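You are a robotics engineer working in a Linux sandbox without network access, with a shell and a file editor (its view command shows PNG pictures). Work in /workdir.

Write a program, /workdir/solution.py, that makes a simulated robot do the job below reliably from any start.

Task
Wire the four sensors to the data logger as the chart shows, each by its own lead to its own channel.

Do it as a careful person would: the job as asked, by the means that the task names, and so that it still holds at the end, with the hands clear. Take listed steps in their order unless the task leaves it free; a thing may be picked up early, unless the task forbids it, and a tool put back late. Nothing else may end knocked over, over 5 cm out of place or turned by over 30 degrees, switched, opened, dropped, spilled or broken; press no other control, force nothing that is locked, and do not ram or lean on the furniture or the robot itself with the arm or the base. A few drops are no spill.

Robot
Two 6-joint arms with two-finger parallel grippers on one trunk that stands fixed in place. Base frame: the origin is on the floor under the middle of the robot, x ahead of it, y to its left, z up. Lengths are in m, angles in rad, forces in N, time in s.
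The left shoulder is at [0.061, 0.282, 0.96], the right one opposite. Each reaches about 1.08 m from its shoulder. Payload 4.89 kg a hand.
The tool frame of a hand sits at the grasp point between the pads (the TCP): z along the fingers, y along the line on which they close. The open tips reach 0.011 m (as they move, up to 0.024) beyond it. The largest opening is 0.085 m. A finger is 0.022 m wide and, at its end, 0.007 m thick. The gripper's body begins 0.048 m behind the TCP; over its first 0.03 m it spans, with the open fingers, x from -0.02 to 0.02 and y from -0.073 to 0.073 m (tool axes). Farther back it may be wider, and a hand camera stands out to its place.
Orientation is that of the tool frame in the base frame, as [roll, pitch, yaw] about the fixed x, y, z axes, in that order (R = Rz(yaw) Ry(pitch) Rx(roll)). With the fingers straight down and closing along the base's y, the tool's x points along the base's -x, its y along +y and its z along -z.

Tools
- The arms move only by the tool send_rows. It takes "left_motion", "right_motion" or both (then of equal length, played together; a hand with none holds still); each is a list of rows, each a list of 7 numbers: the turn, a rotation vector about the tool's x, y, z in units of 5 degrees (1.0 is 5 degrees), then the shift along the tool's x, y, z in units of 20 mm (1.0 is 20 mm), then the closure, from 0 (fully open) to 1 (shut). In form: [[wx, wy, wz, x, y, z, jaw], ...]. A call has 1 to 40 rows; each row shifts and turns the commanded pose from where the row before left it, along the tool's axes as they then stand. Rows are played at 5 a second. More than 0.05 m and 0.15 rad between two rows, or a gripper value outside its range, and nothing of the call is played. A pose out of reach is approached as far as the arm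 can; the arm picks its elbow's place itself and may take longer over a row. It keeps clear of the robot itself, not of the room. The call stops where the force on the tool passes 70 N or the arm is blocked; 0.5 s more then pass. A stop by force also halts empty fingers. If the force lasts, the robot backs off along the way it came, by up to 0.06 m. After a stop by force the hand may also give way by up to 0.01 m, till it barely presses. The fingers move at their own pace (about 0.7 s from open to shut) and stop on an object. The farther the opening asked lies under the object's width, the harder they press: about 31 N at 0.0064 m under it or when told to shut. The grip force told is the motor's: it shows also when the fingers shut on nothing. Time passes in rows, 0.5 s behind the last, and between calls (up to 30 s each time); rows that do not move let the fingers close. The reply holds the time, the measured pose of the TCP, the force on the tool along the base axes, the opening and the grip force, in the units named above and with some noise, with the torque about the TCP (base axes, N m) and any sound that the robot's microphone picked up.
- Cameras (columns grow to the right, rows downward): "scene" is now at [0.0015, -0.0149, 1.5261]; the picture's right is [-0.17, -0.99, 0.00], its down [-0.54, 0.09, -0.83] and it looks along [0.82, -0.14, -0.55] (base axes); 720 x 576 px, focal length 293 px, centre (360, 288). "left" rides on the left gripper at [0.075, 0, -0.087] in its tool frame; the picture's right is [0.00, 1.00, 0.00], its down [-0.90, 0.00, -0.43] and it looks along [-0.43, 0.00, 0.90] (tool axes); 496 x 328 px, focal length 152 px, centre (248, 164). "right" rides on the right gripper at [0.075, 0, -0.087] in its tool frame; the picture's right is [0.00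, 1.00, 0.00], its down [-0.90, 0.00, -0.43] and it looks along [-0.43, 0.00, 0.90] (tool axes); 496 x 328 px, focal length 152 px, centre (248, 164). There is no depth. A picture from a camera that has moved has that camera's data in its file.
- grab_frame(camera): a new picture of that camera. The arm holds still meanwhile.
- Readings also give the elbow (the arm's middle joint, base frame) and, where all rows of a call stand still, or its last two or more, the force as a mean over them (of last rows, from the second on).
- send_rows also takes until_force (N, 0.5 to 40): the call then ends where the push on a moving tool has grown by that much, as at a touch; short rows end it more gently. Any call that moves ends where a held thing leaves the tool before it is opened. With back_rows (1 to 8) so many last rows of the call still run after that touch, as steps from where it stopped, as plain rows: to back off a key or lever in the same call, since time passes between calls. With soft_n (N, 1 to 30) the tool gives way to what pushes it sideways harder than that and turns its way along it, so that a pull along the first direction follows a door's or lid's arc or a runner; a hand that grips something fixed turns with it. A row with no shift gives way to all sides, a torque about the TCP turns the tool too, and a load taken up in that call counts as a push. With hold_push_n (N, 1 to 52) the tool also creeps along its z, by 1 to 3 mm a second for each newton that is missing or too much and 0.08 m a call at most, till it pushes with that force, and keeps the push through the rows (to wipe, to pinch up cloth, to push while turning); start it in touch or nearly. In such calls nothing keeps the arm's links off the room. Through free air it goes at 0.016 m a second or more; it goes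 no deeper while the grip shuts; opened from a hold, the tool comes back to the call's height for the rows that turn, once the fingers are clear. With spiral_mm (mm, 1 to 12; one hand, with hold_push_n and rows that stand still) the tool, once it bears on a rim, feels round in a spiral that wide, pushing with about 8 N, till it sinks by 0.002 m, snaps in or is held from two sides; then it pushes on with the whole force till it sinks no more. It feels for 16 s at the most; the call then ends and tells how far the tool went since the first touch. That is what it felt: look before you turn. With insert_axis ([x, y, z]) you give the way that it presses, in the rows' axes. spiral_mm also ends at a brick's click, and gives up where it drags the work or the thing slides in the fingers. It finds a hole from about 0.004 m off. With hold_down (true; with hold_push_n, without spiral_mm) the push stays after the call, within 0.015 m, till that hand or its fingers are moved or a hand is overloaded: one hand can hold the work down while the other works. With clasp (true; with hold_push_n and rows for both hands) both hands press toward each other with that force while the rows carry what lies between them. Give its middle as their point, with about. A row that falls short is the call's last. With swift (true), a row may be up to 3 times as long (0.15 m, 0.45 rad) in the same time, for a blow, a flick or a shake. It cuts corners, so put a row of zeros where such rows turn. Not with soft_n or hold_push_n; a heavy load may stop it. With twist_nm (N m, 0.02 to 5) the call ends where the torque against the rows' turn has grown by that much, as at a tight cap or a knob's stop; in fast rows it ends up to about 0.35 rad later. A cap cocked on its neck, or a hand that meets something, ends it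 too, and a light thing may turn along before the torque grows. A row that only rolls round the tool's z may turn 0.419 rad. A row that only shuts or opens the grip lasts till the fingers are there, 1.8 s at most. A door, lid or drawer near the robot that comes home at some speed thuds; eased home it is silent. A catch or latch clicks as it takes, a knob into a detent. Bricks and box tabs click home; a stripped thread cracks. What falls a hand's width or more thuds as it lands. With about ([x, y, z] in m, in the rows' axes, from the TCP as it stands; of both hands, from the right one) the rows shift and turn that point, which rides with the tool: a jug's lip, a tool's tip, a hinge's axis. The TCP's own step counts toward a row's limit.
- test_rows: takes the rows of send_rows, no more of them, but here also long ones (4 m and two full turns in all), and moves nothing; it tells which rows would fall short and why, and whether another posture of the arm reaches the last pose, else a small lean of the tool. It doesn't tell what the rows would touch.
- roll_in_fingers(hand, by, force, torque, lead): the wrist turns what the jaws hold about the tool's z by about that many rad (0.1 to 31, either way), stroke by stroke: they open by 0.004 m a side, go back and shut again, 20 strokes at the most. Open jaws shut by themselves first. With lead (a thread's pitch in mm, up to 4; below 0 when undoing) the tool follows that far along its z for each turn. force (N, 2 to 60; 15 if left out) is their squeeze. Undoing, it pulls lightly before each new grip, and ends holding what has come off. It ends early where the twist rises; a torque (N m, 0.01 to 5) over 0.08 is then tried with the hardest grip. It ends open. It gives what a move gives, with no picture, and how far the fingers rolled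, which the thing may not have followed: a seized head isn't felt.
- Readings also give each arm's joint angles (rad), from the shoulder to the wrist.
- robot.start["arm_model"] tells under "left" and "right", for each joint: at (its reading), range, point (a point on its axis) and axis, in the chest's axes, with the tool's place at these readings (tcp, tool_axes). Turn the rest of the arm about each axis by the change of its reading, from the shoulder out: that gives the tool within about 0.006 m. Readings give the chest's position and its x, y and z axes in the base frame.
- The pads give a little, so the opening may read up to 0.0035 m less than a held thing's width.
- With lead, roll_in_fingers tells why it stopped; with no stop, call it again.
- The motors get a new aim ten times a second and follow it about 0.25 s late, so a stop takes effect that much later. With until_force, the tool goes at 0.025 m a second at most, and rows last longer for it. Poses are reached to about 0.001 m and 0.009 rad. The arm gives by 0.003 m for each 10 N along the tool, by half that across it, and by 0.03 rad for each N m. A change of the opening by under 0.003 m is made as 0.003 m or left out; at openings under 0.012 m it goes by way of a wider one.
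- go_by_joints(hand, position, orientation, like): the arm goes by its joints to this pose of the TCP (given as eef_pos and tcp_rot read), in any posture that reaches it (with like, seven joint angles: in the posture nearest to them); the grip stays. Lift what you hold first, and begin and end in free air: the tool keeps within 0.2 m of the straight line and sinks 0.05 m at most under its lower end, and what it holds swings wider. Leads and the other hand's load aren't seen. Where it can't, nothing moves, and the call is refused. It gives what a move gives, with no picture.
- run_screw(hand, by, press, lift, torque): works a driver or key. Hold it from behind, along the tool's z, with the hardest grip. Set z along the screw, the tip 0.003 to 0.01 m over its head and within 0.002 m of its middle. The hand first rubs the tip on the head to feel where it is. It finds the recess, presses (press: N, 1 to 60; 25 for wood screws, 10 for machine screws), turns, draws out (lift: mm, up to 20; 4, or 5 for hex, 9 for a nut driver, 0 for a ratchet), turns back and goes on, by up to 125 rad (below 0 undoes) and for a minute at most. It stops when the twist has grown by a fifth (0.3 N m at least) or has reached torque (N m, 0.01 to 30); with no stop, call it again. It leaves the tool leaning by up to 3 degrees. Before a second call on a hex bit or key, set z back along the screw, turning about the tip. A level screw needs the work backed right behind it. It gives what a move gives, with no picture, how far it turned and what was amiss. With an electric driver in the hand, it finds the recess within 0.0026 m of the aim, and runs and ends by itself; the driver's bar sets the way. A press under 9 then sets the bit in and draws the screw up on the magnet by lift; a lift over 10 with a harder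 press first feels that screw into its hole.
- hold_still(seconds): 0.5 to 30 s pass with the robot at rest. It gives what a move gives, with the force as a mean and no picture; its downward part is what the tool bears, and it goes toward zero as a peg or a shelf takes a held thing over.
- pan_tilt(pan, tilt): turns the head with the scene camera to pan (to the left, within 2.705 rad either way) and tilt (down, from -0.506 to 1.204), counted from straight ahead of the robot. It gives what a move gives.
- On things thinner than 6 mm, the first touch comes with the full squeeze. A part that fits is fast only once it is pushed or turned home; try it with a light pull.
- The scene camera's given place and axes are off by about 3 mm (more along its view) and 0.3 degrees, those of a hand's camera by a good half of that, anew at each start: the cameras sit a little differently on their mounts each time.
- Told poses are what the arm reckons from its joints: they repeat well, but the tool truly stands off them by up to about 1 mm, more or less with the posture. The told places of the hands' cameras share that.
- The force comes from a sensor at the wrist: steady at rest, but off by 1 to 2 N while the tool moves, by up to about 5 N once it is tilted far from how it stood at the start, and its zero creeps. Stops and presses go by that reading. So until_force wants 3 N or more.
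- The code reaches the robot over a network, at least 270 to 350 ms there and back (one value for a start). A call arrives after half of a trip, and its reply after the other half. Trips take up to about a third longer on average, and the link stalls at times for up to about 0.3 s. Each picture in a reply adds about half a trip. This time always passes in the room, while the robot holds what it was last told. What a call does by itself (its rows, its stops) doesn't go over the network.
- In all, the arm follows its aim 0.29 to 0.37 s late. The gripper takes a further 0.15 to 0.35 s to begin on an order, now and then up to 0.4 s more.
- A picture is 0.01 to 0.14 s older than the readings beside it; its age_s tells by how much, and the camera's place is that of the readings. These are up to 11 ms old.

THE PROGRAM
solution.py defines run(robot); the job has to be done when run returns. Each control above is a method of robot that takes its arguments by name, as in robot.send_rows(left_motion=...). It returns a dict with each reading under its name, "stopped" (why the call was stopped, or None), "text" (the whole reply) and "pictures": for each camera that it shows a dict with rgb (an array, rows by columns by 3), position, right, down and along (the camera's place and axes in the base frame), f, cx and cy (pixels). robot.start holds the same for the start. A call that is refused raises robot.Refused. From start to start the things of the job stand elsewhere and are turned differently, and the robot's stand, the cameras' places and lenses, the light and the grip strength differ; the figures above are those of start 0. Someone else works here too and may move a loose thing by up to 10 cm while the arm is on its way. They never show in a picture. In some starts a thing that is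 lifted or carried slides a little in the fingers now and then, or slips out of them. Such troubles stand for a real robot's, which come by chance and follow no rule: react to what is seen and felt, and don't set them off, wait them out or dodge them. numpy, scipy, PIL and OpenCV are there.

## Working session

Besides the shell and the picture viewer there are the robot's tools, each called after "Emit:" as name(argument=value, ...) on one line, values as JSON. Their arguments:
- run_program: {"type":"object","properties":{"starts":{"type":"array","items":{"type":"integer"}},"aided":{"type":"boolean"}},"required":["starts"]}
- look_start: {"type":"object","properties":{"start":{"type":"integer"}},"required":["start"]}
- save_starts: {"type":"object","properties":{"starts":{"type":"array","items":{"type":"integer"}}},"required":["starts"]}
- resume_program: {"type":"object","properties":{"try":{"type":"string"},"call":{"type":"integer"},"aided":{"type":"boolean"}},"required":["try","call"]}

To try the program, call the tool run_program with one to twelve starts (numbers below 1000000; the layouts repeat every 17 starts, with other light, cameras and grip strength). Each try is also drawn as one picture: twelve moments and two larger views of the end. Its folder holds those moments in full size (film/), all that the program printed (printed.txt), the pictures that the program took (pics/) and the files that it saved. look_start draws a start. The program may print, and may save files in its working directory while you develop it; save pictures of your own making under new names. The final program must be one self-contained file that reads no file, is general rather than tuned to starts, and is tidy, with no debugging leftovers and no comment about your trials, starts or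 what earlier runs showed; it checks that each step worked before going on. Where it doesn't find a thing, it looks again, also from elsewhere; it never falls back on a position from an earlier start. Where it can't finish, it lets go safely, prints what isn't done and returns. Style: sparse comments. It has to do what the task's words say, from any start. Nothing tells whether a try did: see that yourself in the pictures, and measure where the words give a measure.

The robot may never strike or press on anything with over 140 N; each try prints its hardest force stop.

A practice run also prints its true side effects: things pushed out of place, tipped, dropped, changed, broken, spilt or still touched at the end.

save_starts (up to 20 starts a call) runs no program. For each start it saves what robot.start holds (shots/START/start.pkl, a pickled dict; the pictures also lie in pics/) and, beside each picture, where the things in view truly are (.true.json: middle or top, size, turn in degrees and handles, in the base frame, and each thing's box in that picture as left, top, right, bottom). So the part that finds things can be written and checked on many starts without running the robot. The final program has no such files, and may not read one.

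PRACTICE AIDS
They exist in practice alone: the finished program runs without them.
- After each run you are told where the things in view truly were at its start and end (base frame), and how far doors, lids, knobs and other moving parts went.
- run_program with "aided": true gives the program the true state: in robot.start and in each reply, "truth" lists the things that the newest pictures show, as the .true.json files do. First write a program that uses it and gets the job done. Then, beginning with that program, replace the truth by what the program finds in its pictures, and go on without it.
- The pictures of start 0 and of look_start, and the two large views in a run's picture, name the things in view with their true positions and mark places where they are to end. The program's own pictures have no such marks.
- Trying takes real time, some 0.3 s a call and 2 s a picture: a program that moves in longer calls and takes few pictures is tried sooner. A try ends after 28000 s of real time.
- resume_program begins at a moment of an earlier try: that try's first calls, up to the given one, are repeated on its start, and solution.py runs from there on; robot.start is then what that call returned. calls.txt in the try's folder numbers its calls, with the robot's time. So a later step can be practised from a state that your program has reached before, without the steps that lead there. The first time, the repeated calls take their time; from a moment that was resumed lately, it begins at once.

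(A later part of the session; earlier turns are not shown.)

View /workdir/v/ends.png

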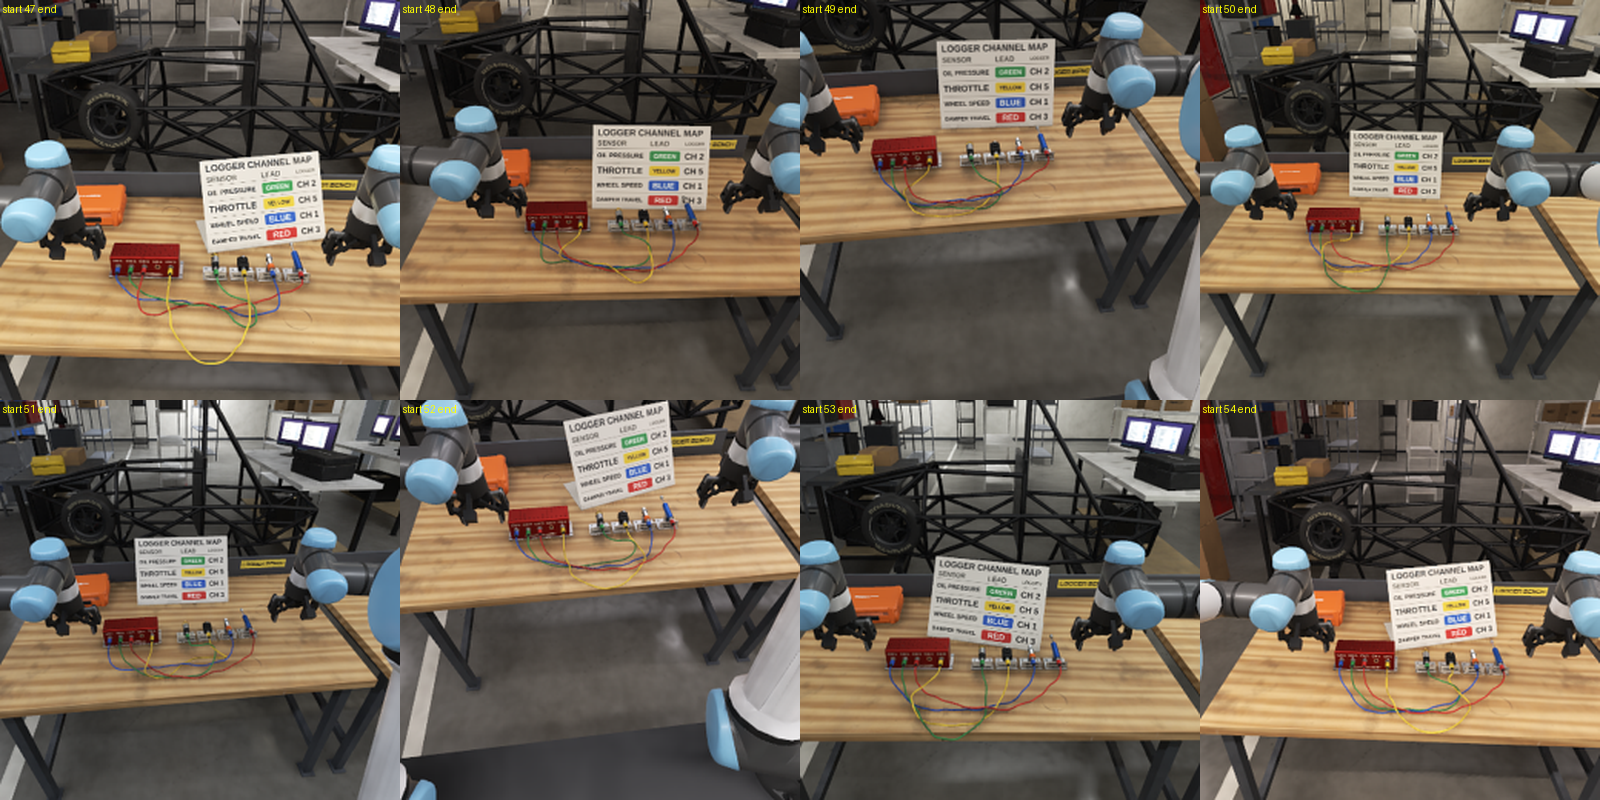

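Emit:
run_program(starts=[1006,1010,1014,1016,1018,50003,77777,250011,333333,654321,900007,999990])

```text
start 1006: the program ran to its end; ended at 720 s after 291 calls; force stops 0; side effects: none; picture: runs/027_start1006/film.png
truly, at the start (base frame, m): green lead middle [0.843, -0.017, 0.744]; green plug middle [0.8, 0.298, 0.747], turned 6.0 degrees; green plug middle [0.87, -0.334, 0.747], turned -173.0 degrees; yellow lead middle [0.815, -0.161, 0.743]; yellow plug middle [0.77, 0.153, 0.747], turned 19.0 degrees; yellow plug middle [0.826, -0.481, 0.747], turned -178.0 degrees; blue lead middle [0.873, -0.092, 0.744]; blue plug middle [0.829, 0.223, 0.747], turned 11.0 degrees; blue plug middle [0.893, -0.409, 0.747], turned -174.0 degrees; red lead middle [0.735, -0.134, 0.743]; red plug middle [0.73, 0.187, 0.747], turned -180.0 degrees; red plug middle [0.74, -0.455, 0.747], turned -179.0 degrees
truly, at the end (base frame, m): green lead middle [0.791, -0.005, 0.76]; green plug middle [0.886, 0.144, 0.788], turned -92.0 degrees; green plug middle [0.886, -0.106, 0.788], turned 93.0 degrees; yellow lead middle [0.727, -0.074, 0.757]; yellow plug middle [0.886, 0.027, 0.787], turned -54.0 degrees; yellow plug middle [0.886, -0.187, 0.788], turned -95.0 degrees; blue lead middle [0.798, -0.061, 0.771]; blue plug middle [0.886, 0.182, 0.788], turned -89.0 degrees; blue plug middle [0.885, -0.269, 0.788], turned -70.0 degrees; red lead middle [0.765, -0.122, 0.765]; red plug middle [0.885, 0.104, 0.788], turned 107.0 degrees; red plug middle [0.884, -0.351, 0.788], turned -93.0 degrees
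OIL PRESSURE: green lead to CH 2
THROTTLE: yellow lead to CH 5
WHEEL SPEED: blue lead to CH 1
DAMPER TRAVEL: red lead to CH 3
All four sensors are wired.

start 1010: the program ran to its end; ended at 695 s after 294 calls; force stops 0; side effects: none; picture: runs/027_start1010/film.png
truly, at the start (base frame, m): green lead middle [0.852, -0.043, 0.743]; green plug middle [0.813, 0.276, 0.747], turned -79.0 degrees; green plug middle [0.892, -0.361, 0.747], turned -173.0 degrees; yellow lead middle [0.713, 0.099, 0.743]; yellow plug middle [0.735, 0.419, 0.747], turned 176.0 degrees; yellow plug middle [0.689, -0.221, 0.747], turned 173.0 degrees; blue lead middle [0.816, 0.03, 0.743]; blue plug middle [0.825, 0.35, 0.747], turned -1.0 degrees; blue plug middle [0.809, -0.291, 0.747], turned 36.0 degrees; red lead middle [0.787, -0.07, 0.744]; red plug middle [0.86, 0.233, 0.747], turned 160.0 degrees; red plug middle [0.8, -0.387, 0.747], turned 6.0 degrees
truly, at the end (base frame, m): green lead middle [0.733, 0.126, 0.758]; green plug middle [0.885, 0.244, 0.787], turned 52.0 degrees; green plug middle [0.884, -0.005, 0.787], turned -93.0 degrees; yellow lead middle [0.725, 0.019, 0.76]; yellow plug middle [0.885, 0.127, 0.788], turned 13.0 degrees; yellow plug middle [0.886, -0.088, 0.788], turned -89.0 degrees; blue lead middle [0.767, 0.054, 0.758]; blue plug middle [0.885, 0.282, 0.788], turned -68.0 degrees; blue plug middle [0.884, -0.169, 0.788], turned -91.0 degrees; red lead middle [0.767, -0.02, 0.763]; red plug middle [0.886, 0.205, 0.788], turned 80.0 degrees; red plug middle [0.885, -0.251, 0.788], turned -84.0 degrees
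OIL PRESSURE: green lead to CH 2
THROTTLE: yellow lead to CH 5
WHEEL SPEED: blue lead to CH 1
DAMPER TRAVEL: red lead to CH 3
All four sensors are wired.

start 1014: the program ran to its end; ended at 755 s after 316 calls; force stops 0; side effects: none; picture: runs/027_start1014/film.png
truly, at the start (base frame, m): green lead middle [0.799, -0.066, 0.743]; green plug middle [0.812, 0.254, 0.747], turned 177.0 degrees; green plug middle [0.789, -0.385, 0.747], turned 178.0 degrees; yellow lead middle [0.845, -0.196, 0.745]; yellow plug middle [0.838, 0.124, 0.747], turned 2.0 degrees; yellow plug middle [0.86, -0.516, 0.747], turned -173.0 degrees; blue lead middle [0.815, -0.085, 0.744]; blue plug middle [0.758, 0.23, 0.747], turned 8.0 degrees; blue plug middle [0.868, -0.4, 0.747], turned -173.0 degrees; red lead middle [0.737, -0.205, 0.743]; red plug middle [0.715, 0.115, 0.747], turned -177.0 degrees; red plug middle [0.759, -0.525, 0.747], turned -176.0 degrees
truly, at the end (base frame, m): green lead middle [0.748, -0.024, 0.758]; green plug middle [0.886, 0.094, 0.788], turned 89.0 degrees; green plug middle [0.886, -0.156, 0.788], turned -86.0 degrees; yellow lead middle [0.77, -0.097, 0.762]; yellow plug middle [0.886, -0.023, 0.788], turned -91.0 degrees; yellow plug middle [0.886, -0.238, 0.788], turned -106.0 degrees; blue lead middle [0.772, -0.089, 0.758]; blue plug middle [0.885, 0.132, 0.787], turned 93.0 degrees; blue plug middle [0.885, -0.319, 0.788], turned 89.0 degrees; red lead middle [0.765, -0.171, 0.763]; red plug middle [0.885, 0.054, 0.787], turned 16.0 degrees; red plug middle [0.885, -0.401, 0.788], turned -89.0 degrees
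OIL PRESSURE: green lead to CH 2
THROTTLE: yellow lead to CH 5
WHEEL SPEED: blue lead to CH 1
DAMPER TRAVEL: red lead to CH 3
All four sensors are wired.

start 1016: the program ran to its end; ended at 763 s after 315 calls; force stops 0; side effects: none; picture: runs/027_start1016/film.png
truly, at the start (base frame, m): green lead middle [0.772, 0.097, 0.744]; green plug middle [0.708, 0.41, 0.747], turned 9.0 degrees; green plug middle [0.821, -0.216, 0.747], turned 178.0 degrees; yellow lead middle [0.727, -0.038, 0.743]; yellow plug middle [0.706, 0.281, 0.747], turned -170.0 degrees; yellow plug middle [0.731, -0.358, 0.747], turned 178.0 degrees; blue lead middle [0.814, -0.083, 0.743]; blue plug middle [0.817, 0.237, 0.747], turned 0.0 degrees; blue plug middle [0.811, -0.404, 0.747], turned 177.0 degrees; red lead middle [0.779, 0.072, 0.744]; red plug middle [0.78, 0.393, 0.747], turned 3.0 degrees; red plug middle [0.77, -0.249, 0.747], turned 180.0 degrees
truly, at the end (base frame, m): green lead middle [0.745, 0.024, 0.76]; green plug middle [0.836, 0.194, 0.788], turned 173.0 degrees; green plug middle [0.836, -0.056, 0.788], turned 90.0 degrees; yellow lead middle [0.675, -0.021, 0.758]; yellow plug middle [0.834, 0.077, 0.788], turned 29.0 degrees; yellow plug middle [0.836, -0.137, 0.788], turned -105.0 degrees; blue lead middle [0.72, 0.0, 0.763]; blue plug middle [0.836, 0.232, 0.788], turned 105.0 degrees; blue plug middle [0.835, -0.219, 0.788], turned -85.0 degrees; red lead middle [0.729, -0.052, 0.762]; red plug middle [0.836, 0.155, 0.788], turned -84.0 degrees; red plug middle [0.835, -0.301, 0.788], turned -91.0 degrees
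OIL PRESSURE: green lead to CH 2
THROTTLE: yellow lead to CH 5
WHEEL SPEED: blue lead to CH 1
DAMPER TRAVEL: red lead to CH 3
All four sensors are wired.

start 1018: the program ran to its end; ended at 722 s after 290 calls; force stops 0; side effects: none; picture: runs/027_start1018/film.png
truly, at the start (base frame, m): green lead middle [0.871, -0.079, 0.743]; green plug middle [0.875, 0.241, 0.747], turned 73.0 degrees; green plug middle [0.874, -0.399, 0.747], turned -173.0 degrees; yellow lead middle [0.839, 0.029, 0.744]; yellow plug middle [0.789, 0.345, 0.747], turned -172.0 degrees; yellow plug middle [0.888, -0.287, 0.747], turned 4.0 degrees; blue lead middle [0.757, 0.067, 0.743]; blue plug middle [0.694, 0.382, 0.747], turned 12.0 degrees; blue plug middle [0.821, -0.247, 0.747], turned -171.0 degrees; red lead middle [0.685, -0.01, 0.743]; red plug middle [0.677, 0.31, 0.747], turned -179.0 degrees; red plug middle [0.694, -0.331, 0.747], turned -179.0 degrees
truly, at the end (base frame, m): green lead middle [0.766, 0.016, 0.761]; green plug middle [0.886, 0.194, 0.788], turned -107.0 degrees; green plug middle [0.886, -0.055, 0.788], turned 108.0 degrees; yellow lead middle [0.751, 0.01, 0.756]; yellow plug middle [0.886, 0.077, 0.788], turned -91.0 degrees; yellow plug middle [0.885, -0.137, 0.787], turned -129.0 degrees; blue lead middle [0.765, 0.011, 0.76]; blue plug middle [0.885, 0.232, 0.787], turned -40.0 degrees; blue plug middle [0.885, -0.219, 0.788], turned -105.0 degrees; red lead middle [0.773, -0.057, 0.762]; red plug middle [0.884, 0.155, 0.787], turned 70.0 degrees; red plug middle [0.885, -0.301, 0.788], turned -84.0 degrees
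OIL PRESSURE: green lead to CH 2
THROTTLE: yellow lead to CH 5
WHEEL SPEED: blue lead to CH 1
DAMPER TRAVEL: red lead to CH 3
All four sensors are wired.

start 50003: the program ran to its end; ended at 704 s after 292 calls; force stops 0; side effects: none; picture: runs/027_start50003/film.png
truly, at the start (base frame, m): green lead middle [0.69, -0.052, 0.743]; green plug middle [0.698, 0.269, 0.747], turned 178.0 degrees; green plug middle [0.683, -0.373, 0.747], turned 178.0 degrees; yellow lead middle [0.798, -0.085, 0.744]; yellow plug middle [0.801, 0.232, 0.747], turned -171.0 degrees; yellow plug middle [0.774, -0.403, 0.747], turned -13.0 degrees; blue lead middle [0.801, -0.206, 0.747]; blue plug middle [0.787, 0.115, 0.747], turned -1.0 degrees; blue plug middle [0.823, -0.527, 0.747], turned -176.0 degrees; red lead middle [0.668, -0.228, 0.743]; red plug middle [0.677, 0.092, 0.747], turned 178.0 degrees; red plug middle [0.659, -0.549, 0.747], turned 178.0 degrees
truly, at the end (base frame, m): green lead middle [0.68, -0.092, 0.757]; green plug middle [0.836, 0.043, 0.788], turned -16.0 degrees; green plug middle [0.835, -0.205, 0.788], turned -107.0 degrees; yellow lead middle [0.728, -0.112, 0.764]; yellow plug middle [0.836, -0.073, 0.788], turned 137.0 degrees; yellow plug middle [0.835, -0.287, 0.788], turned 90.0 degrees; blue lead middle [0.723, -0.149, 0.76]; blue plug middle [0.835, 0.082, 0.787], turned -94.0 degrees; blue plug middle [0.835, -0.369, 0.788], turned -92.0 degrees; red lead middle [0.718, -0.219, 0.762]; red plug middle [0.836, 0.005, 0.787], turned 7.0 degrees; red plug middle [0.835, -0.451, 0.788], turned -88.0 degrees
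OIL PRESSURE: green lead to CH 2
THROTTLE: yellow lead to CH 5
WHEEL SPEED: blue lead to CH 1
DAMPER TRAVEL: red lead to CH 3
All four sensors are wired.

start 77777: the program ran to its end; ended at 646 s after 269 calls; force stops 0; side effects: none; picture: runs/027_start77777/film.png
truly, at the start (base frame, m): green lead middle [0.792, -0.01, 0.743]; green plug middle [0.761, 0.308, 0.747], turned -166.0 degrees; green plug middle [0.798, -0.33, 0.747], turned 179.0 degrees; yellow lead middle [0.817, 0.116, 0.744]; yellow plug middle [0.786, 0.433, 0.747], turned -169.0 degrees; yellow plug middle [0.886, -0.192, 0.747], turned 20.0 degrees; blue lead middle [0.856, 0.046, 0.743]; blue plug middle [0.846, 0.361, 0.747], turned 1.0 degrees; blue plug middle [0.862, -0.266, 0.747], turned -165.0 degrees; red lead middle [0.719, 0.068, 0.743]; red plug middle [0.708, 0.389, 0.747], turned -179.0 degrees; red plug middle [0.731, -0.252, 0.747], turned -178.0 degrees
truly, at the end (base frame, m): green lead middle [0.735, 0.1, 0.761]; green plug middle [0.884, 0.244, 0.788], turned -104.0 degrees; green plug middle [0.885, -0.006, 0.788], turned 93.0 degrees; yellow lead middle [0.735, 0.059, 0.762]; yellow plug middle [0.886, 0.127, 0.788], turned 93.0 degrees; yellow plug middle [0.885, -0.087, 0.787], turned -83.0 degrees; blue lead middle [0.767, 0.055, 0.759]; blue plug middle [0.885, 0.282, 0.788], turned -52.0 degrees; blue plug middle [0.885, -0.169, 0.788], turned -87.0 degrees; red lead middle [0.766, -0.021, 0.767]; red plug middle [0.886, 0.205, 0.788], turned 75.0 degrees; red plug middle [0.886, -0.251, 0.788], turned -91.0 degrees
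OIL PRESSURE: green lead to CH 2
THROTTLE: yellow lead to CH 5
WHEEL SPEED: blue lead to CH 1
DAMPER TRAVEL: red lead to CH 3
All four sensors are wired.

start 250011: the program ran to its end; ended at 773 s after 311 calls; force stops 0; side effects: none; picture: runs/027_start250011/film.png
truly, at the start (base frame, m): green lead middle [0.785, 0.009, 0.743]; green plug middle [0.761, 0.325, 0.747], turned -3.0 degrees; green plug middle [0.808, -0.309, 0.747], turned -175.0 degrees; yellow lead middle [0.786, -0.048, 0.744]; yellow plug middle [0.803, 0.265, 0.747], turned 11.0 degrees; yellow plug middle [0.757, -0.365, 0.747], turned 177.0 degrees; blue lead middle [0.85, -0.035, 0.743]; blue plug middle [0.845, 0.285, 0.747], turned 1.0 degrees; blue plug middle [0.855, -0.356, 0.747], turned 169.0 degrees; red lead middle [0.702, 0.034, 0.743]; red plug middle [0.692, 0.354, 0.747], turned -179.0 degrees; red plug middle [0.712, -0.287, 0.747], turned -178.0 degrees
truly, at the end (base frame, m): green lead middle [0.739, -0.021, 0.759]; green plug middle [0.885, 0.143, 0.787], turned -23.0 degrees; green plug middle [0.886, -0.105, 0.788], turned -90.0 degrees; yellow lead middle [0.759, -0.03, 0.762]; yellow plug middle [0.885, 0.027, 0.789], turned -104.0 degrees; yellow plug middle [0.885, -0.187, 0.789], turned 89.0 degrees; blue lead middle [0.767, -0.044, 0.759]; blue plug middle [0.886, 0.182, 0.788], turned -78.0 degrees; blue plug middle [0.885, -0.269, 0.788], turned -91.0 degrees; red lead middle [0.768, -0.118, 0.764]; red plug middle [0.885, 0.104, 0.787], turned -8.0 degrees; red plug middle [0.886, -0.351, 0.788], turned -88.0 degrees
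OIL PRESSURE: green lead to CH 2
THROTTLE: yellow lead to CH 5
WHEEL SPEED: blue lead to CH 1
DAMPER TRAVEL: red lead to CH 3
All four sensors are wired.

start 333333: the program ran to its end; ended at 774 s after 317 calls; force stops 0; side effects: none; picture: runs/027_start333333/film.png
truly, at the start (base frame, m): green lead middle [0.803, -0.052, 0.744]; green plug middle [0.829, 0.259, 0.747], turned 10.0 degrees; green plug middle [0.737, -0.36, 0.747], turned 180.0 degrees; yellow lead middle [0.8, -0.043, 0.743]; yellow plug middle [0.762, 0.271, 0.747], turned -1.0 degrees; yellow plug middle [0.812, -0.355, 0.747], turned -10.0 degrees; blue lead middle [0.775, -0.087, 0.744]; blue plug middle [0.739, 0.23, 0.747], turned 2.0 degrees; blue plug middle [0.797, -0.406, 0.747], turned 175.0 degrees; red lead middle [0.694, -0.153, 0.743]; red plug middle [0.675, 0.168, 0.747], turned -177.0 degrees; red plug middle [0.712, -0.473, 0.747], turned -177.0 degrees
truly, at the end (base frame, m): green lead middle [0.774, -0.057, 0.762]; green plug middle [0.836, 0.094, 0.788], turned 104.0 degrees; green plug middle [0.836, -0.155, 0.788], turned -90.0 degrees; yellow lead middle [0.753, -0.183, 0.759]; yellow plug middle [0.835, -0.023, 0.788], turned 132.0 degrees; yellow plug middle [0.836, -0.237, 0.788], turned 91.0 degrees; blue lead middle [0.732, -0.108, 0.76]; blue plug middle [0.834, 0.132, 0.787], turned -96.0 degrees; blue plug middle [0.835, -0.319, 0.788], turned -90.0 degrees; red lead middle [0.728, -0.156, 0.757]; red plug middle [0.836, 0.055, 0.788], turned 76.0 degrees; red plug middle [0.835, -0.4, 0.787], turned 136.0 degrees; channel chart middle [1.061, -0.282, 0.873], turned -93.0 degrees
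OIL PRESSURE: green lead to CH 2
THROTTLE: yellow lead to CH 5
WHEEL SPEED: blue lead to CH 1
DAMPER TRAVEL: red lead to CH 3
All four sensors are wired.

start 654321: the program ran to its end; ended at 667 s after 268 calls; force stops 0; side effects: none; picture: runs/027_start654321/film.png
truly, at the start (base frame, m): green lead middle [0.797, 0.012, 0.743]; green plug middle [0.815, 0.332, 0.747], turned 176.0 degrees; green plug middle [0.78, -0.308, 0.747], turned -178.0 degrees; yellow lead middle [0.756, -0.168, 0.746]; yellow plug middle [0.762, 0.118, 0.747], turned 145.0 degrees; yellow plug middle [0.83, -0.466, 0.747], turned -1.0 degrees; blue lead middle [0.875, -0.099, 0.743]; blue plug middle [0.863, 0.221, 0.747], turned 3.0 degrees; blue plug middle [0.889, -0.42, 0.747], turned 180.0 degrees; red lead middle [0.708, -0.047, 0.743]; red plug middle [0.738, 0.272, 0.747], turned 174.0 degrees; red plug middle [0.678, -0.366, 0.747], turned 174.0 degrees
truly, at the end (base frame, m): green lead middle [0.731, 0.016, 0.758]; green plug middle [0.885, 0.144, 0.787], turned 56.0 degrees; green plug middle [0.884, -0.105, 0.788], turned -97.0 degrees; yellow lead middle [0.737, -0.118, 0.759]; yellow plug middle [0.886, 0.027, 0.788], turned 85.0 degrees; yellow plug middle [0.884, -0.187, 0.789], turned 31.0 degrees; blue lead middle [0.767, -0.043, 0.759]; blue plug middle [0.885, 0.182, 0.788], turned 88.0 degrees; blue plug middle [0.884, -0.269, 0.788], turned -97.0 degrees; red lead middle [0.766, -0.12, 0.764]; red plug middle [0.885, 0.104, 0.788], turned 77.0 degrees; red plug middle [0.885, -0.351, 0.788], turned -90.0 degrees
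OIL PRESSURE: green lead to CH 2
THROTTLE: yellow lead to CH 5
WHEEL SPEED: blue lead to CH 1
DAMPER TRAVEL: red lead to CH 3
All four sensors are wired.

start 900007: the program ran to its end; ended at 646 s after 266 calls; force stops 0; side effects: none; picture: runs/027_start900007/film.png
truly, at the start (base frame, m): green lead middle [0.755, 0.013, 0.743]; green plug middle [0.792, 0.332, 0.747], turned 173.0 degrees; green plug middle [0.719, -0.306, 0.747], turned 173.0 degrees; yellow lead middle [0.723, -0.063, 0.743]; yellow plug middle [0.749, 0.257, 0.747], turned 174.0 degrees; yellow plug middle [0.688, -0.381, 0.747], turned -24.0 degrees; blue lead middle [0.81, -0.097, 0.743]; blue plug middle [0.801, 0.223, 0.747], turned 2.0 degrees; blue plug middle [0.819, -0.418, 0.747], turned 19.0 degrees; red lead middle [0.688, -0.141, 0.743]; red plug middle [0.671, 0.179, 0.747], turned 17.0 degrees; red plug middle [0.706, -0.461, 0.747], turned -179.0 degrees
truly, at the end (base frame, m): green lead middle [0.711, 0.011, 0.758]; green plug middle [0.834, 0.144, 0.788], turned 16.0 degrees; green plug middle [0.835, -0.106, 0.788], turned -88.0 degrees; yellow lead middle [0.69, -0.039, 0.757]; yellow plug middle [0.836, 0.027, 0.788], turned 93.0 degrees; yellow plug middle [0.835, -0.187, 0.788], turned 92.0 degrees; blue lead middle [0.721, -0.043, 0.759]; blue plug middle [0.836, 0.183, 0.788], turned -86.0 degrees; blue plug middle [0.836, -0.269, 0.788], turned -89.0 degrees; red lead middle [0.719, -0.12, 0.76]; red plug middle [0.836, 0.105, 0.788], turned -28.0 degrees; red plug middle [0.835, -0.351, 0.788], turned -91.0 degrees
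OIL PRESSURE: green lead to CH 2
THROTTLE: yellow lead to CH 5
WHEEL SPEED: blue lead to CH 1
DAMPER TRAVEL: red lead to CH 3
All four sensors are wired.

start 999990: the program ran to its end; ended at 732 s after 298 calls; force stops 0; side effects: none; picture: runs/027_start999990/film.png
truly, at the start (base frame, m): green lead middle [0.648, 0.09, 0.743]; green plug middle [0.669, 0.41, 0.747], turned 170.0 degrees; green plug middle [0.629, -0.23, 0.747], turned 175.0 degrees; yellow lead middle [0.737, 0.116, 0.743]; yellow plug middle [0.757, 0.432, 0.747], turned -175.0 degrees; yellow plug middle [0.706, -0.201, 0.747], turned -9.0 degrees; blue lead middle [0.76, 0.073, 0.744]; blue plug middle [0.709, 0.382, 0.747], turned 177.0 degrees; blue plug middle [0.814, -0.238, 0.747], turned 9.0 degrees; red lead middle [0.695, -0.015, 0.744]; red plug middle [0.638, 0.301, 0.747], turned -162.0 degrees; red plug middle [0.747, -0.331, 0.747], turned 10.0 degrees
truly, at the end (base frame, m): green lead middle [0.681, 0.095, 0.758]; green plug middle [0.834, 0.243, 0.787], turned 23.0 degrees; green plug middle [0.835, -0.005, 0.788], turned -101.0 degrees; yellow lead middle [0.722, 0.085, 0.764]; yellow plug middle [0.835, 0.127, 0.789], turned 174.0 degrees; yellow plug middle [0.835, -0.087, 0.788], turned 90.0 degrees; blue lead middle [0.718, 0.054, 0.759]; blue plug middle [0.836, 0.282, 0.788], turned 76.0 degrees; blue plug middle [0.835, -0.169, 0.788], turned -91.0 degrees; red lead middle [0.719, -0.013, 0.76]; red plug middle [0.835, 0.205, 0.787], turned -28.0 degrees; red plug middle [0.836, -0.251, 0.788], turned -90.0 degrees
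OIL PRESSURE: green lead to CH 2
THROTTLE: yellow lead to CH 5
WHEEL SPEED: blue lead to CH 1
DAMPER TRAVEL: red lead to CH 3
All four sensors are wired.
```

```bash
cd /workdir; cmp solution.py runs/027_start999990/solution.py && echo "same as the tried file"; grep -nE "open\(|pickle|truth|imread|np\.load|__file__" solution.py; grep -nE "^\s*#" solution.py; python3 lint.py
```

```text
same as the tried file
29:# Places for a hand camera: back from the rig, aside from its middle and, for the chart, up.
34:# The hand camera in the tool frame: its place, then its right, down and along.
38:# A plug along its axis, measured from its middle: from, to, radius at either end.
48:# Against the bench top: log chroma (red/green, blue/green), the share of it from which a tint
49:# counts, and the least brightness.
97:# ---------------------------------------------------------------- pictures
194:# ---------------------------------------------------------------- logger and sensors
289:        # Each block: a socket, its yaw, the extent about that socket and the colours that it shows.
331:# ---------------------------------------------------------------- plugs
431:# ---------------------------------------------------------------- grasps
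540:# ---------------------------------------------------------------- arms
604:# ---------------------------------------------------------------- lettering and chart
708:# ---------------------------------------------------------------- the job
760:    # Finding the sockets and reading the chart.
807:    # Choosing what to do next.
824:                # A plug that sticks in its socket looks like one that lies behind the socket's face.
885:    # Handling one plug.
1026:    # Plugging in.
unused def run
```

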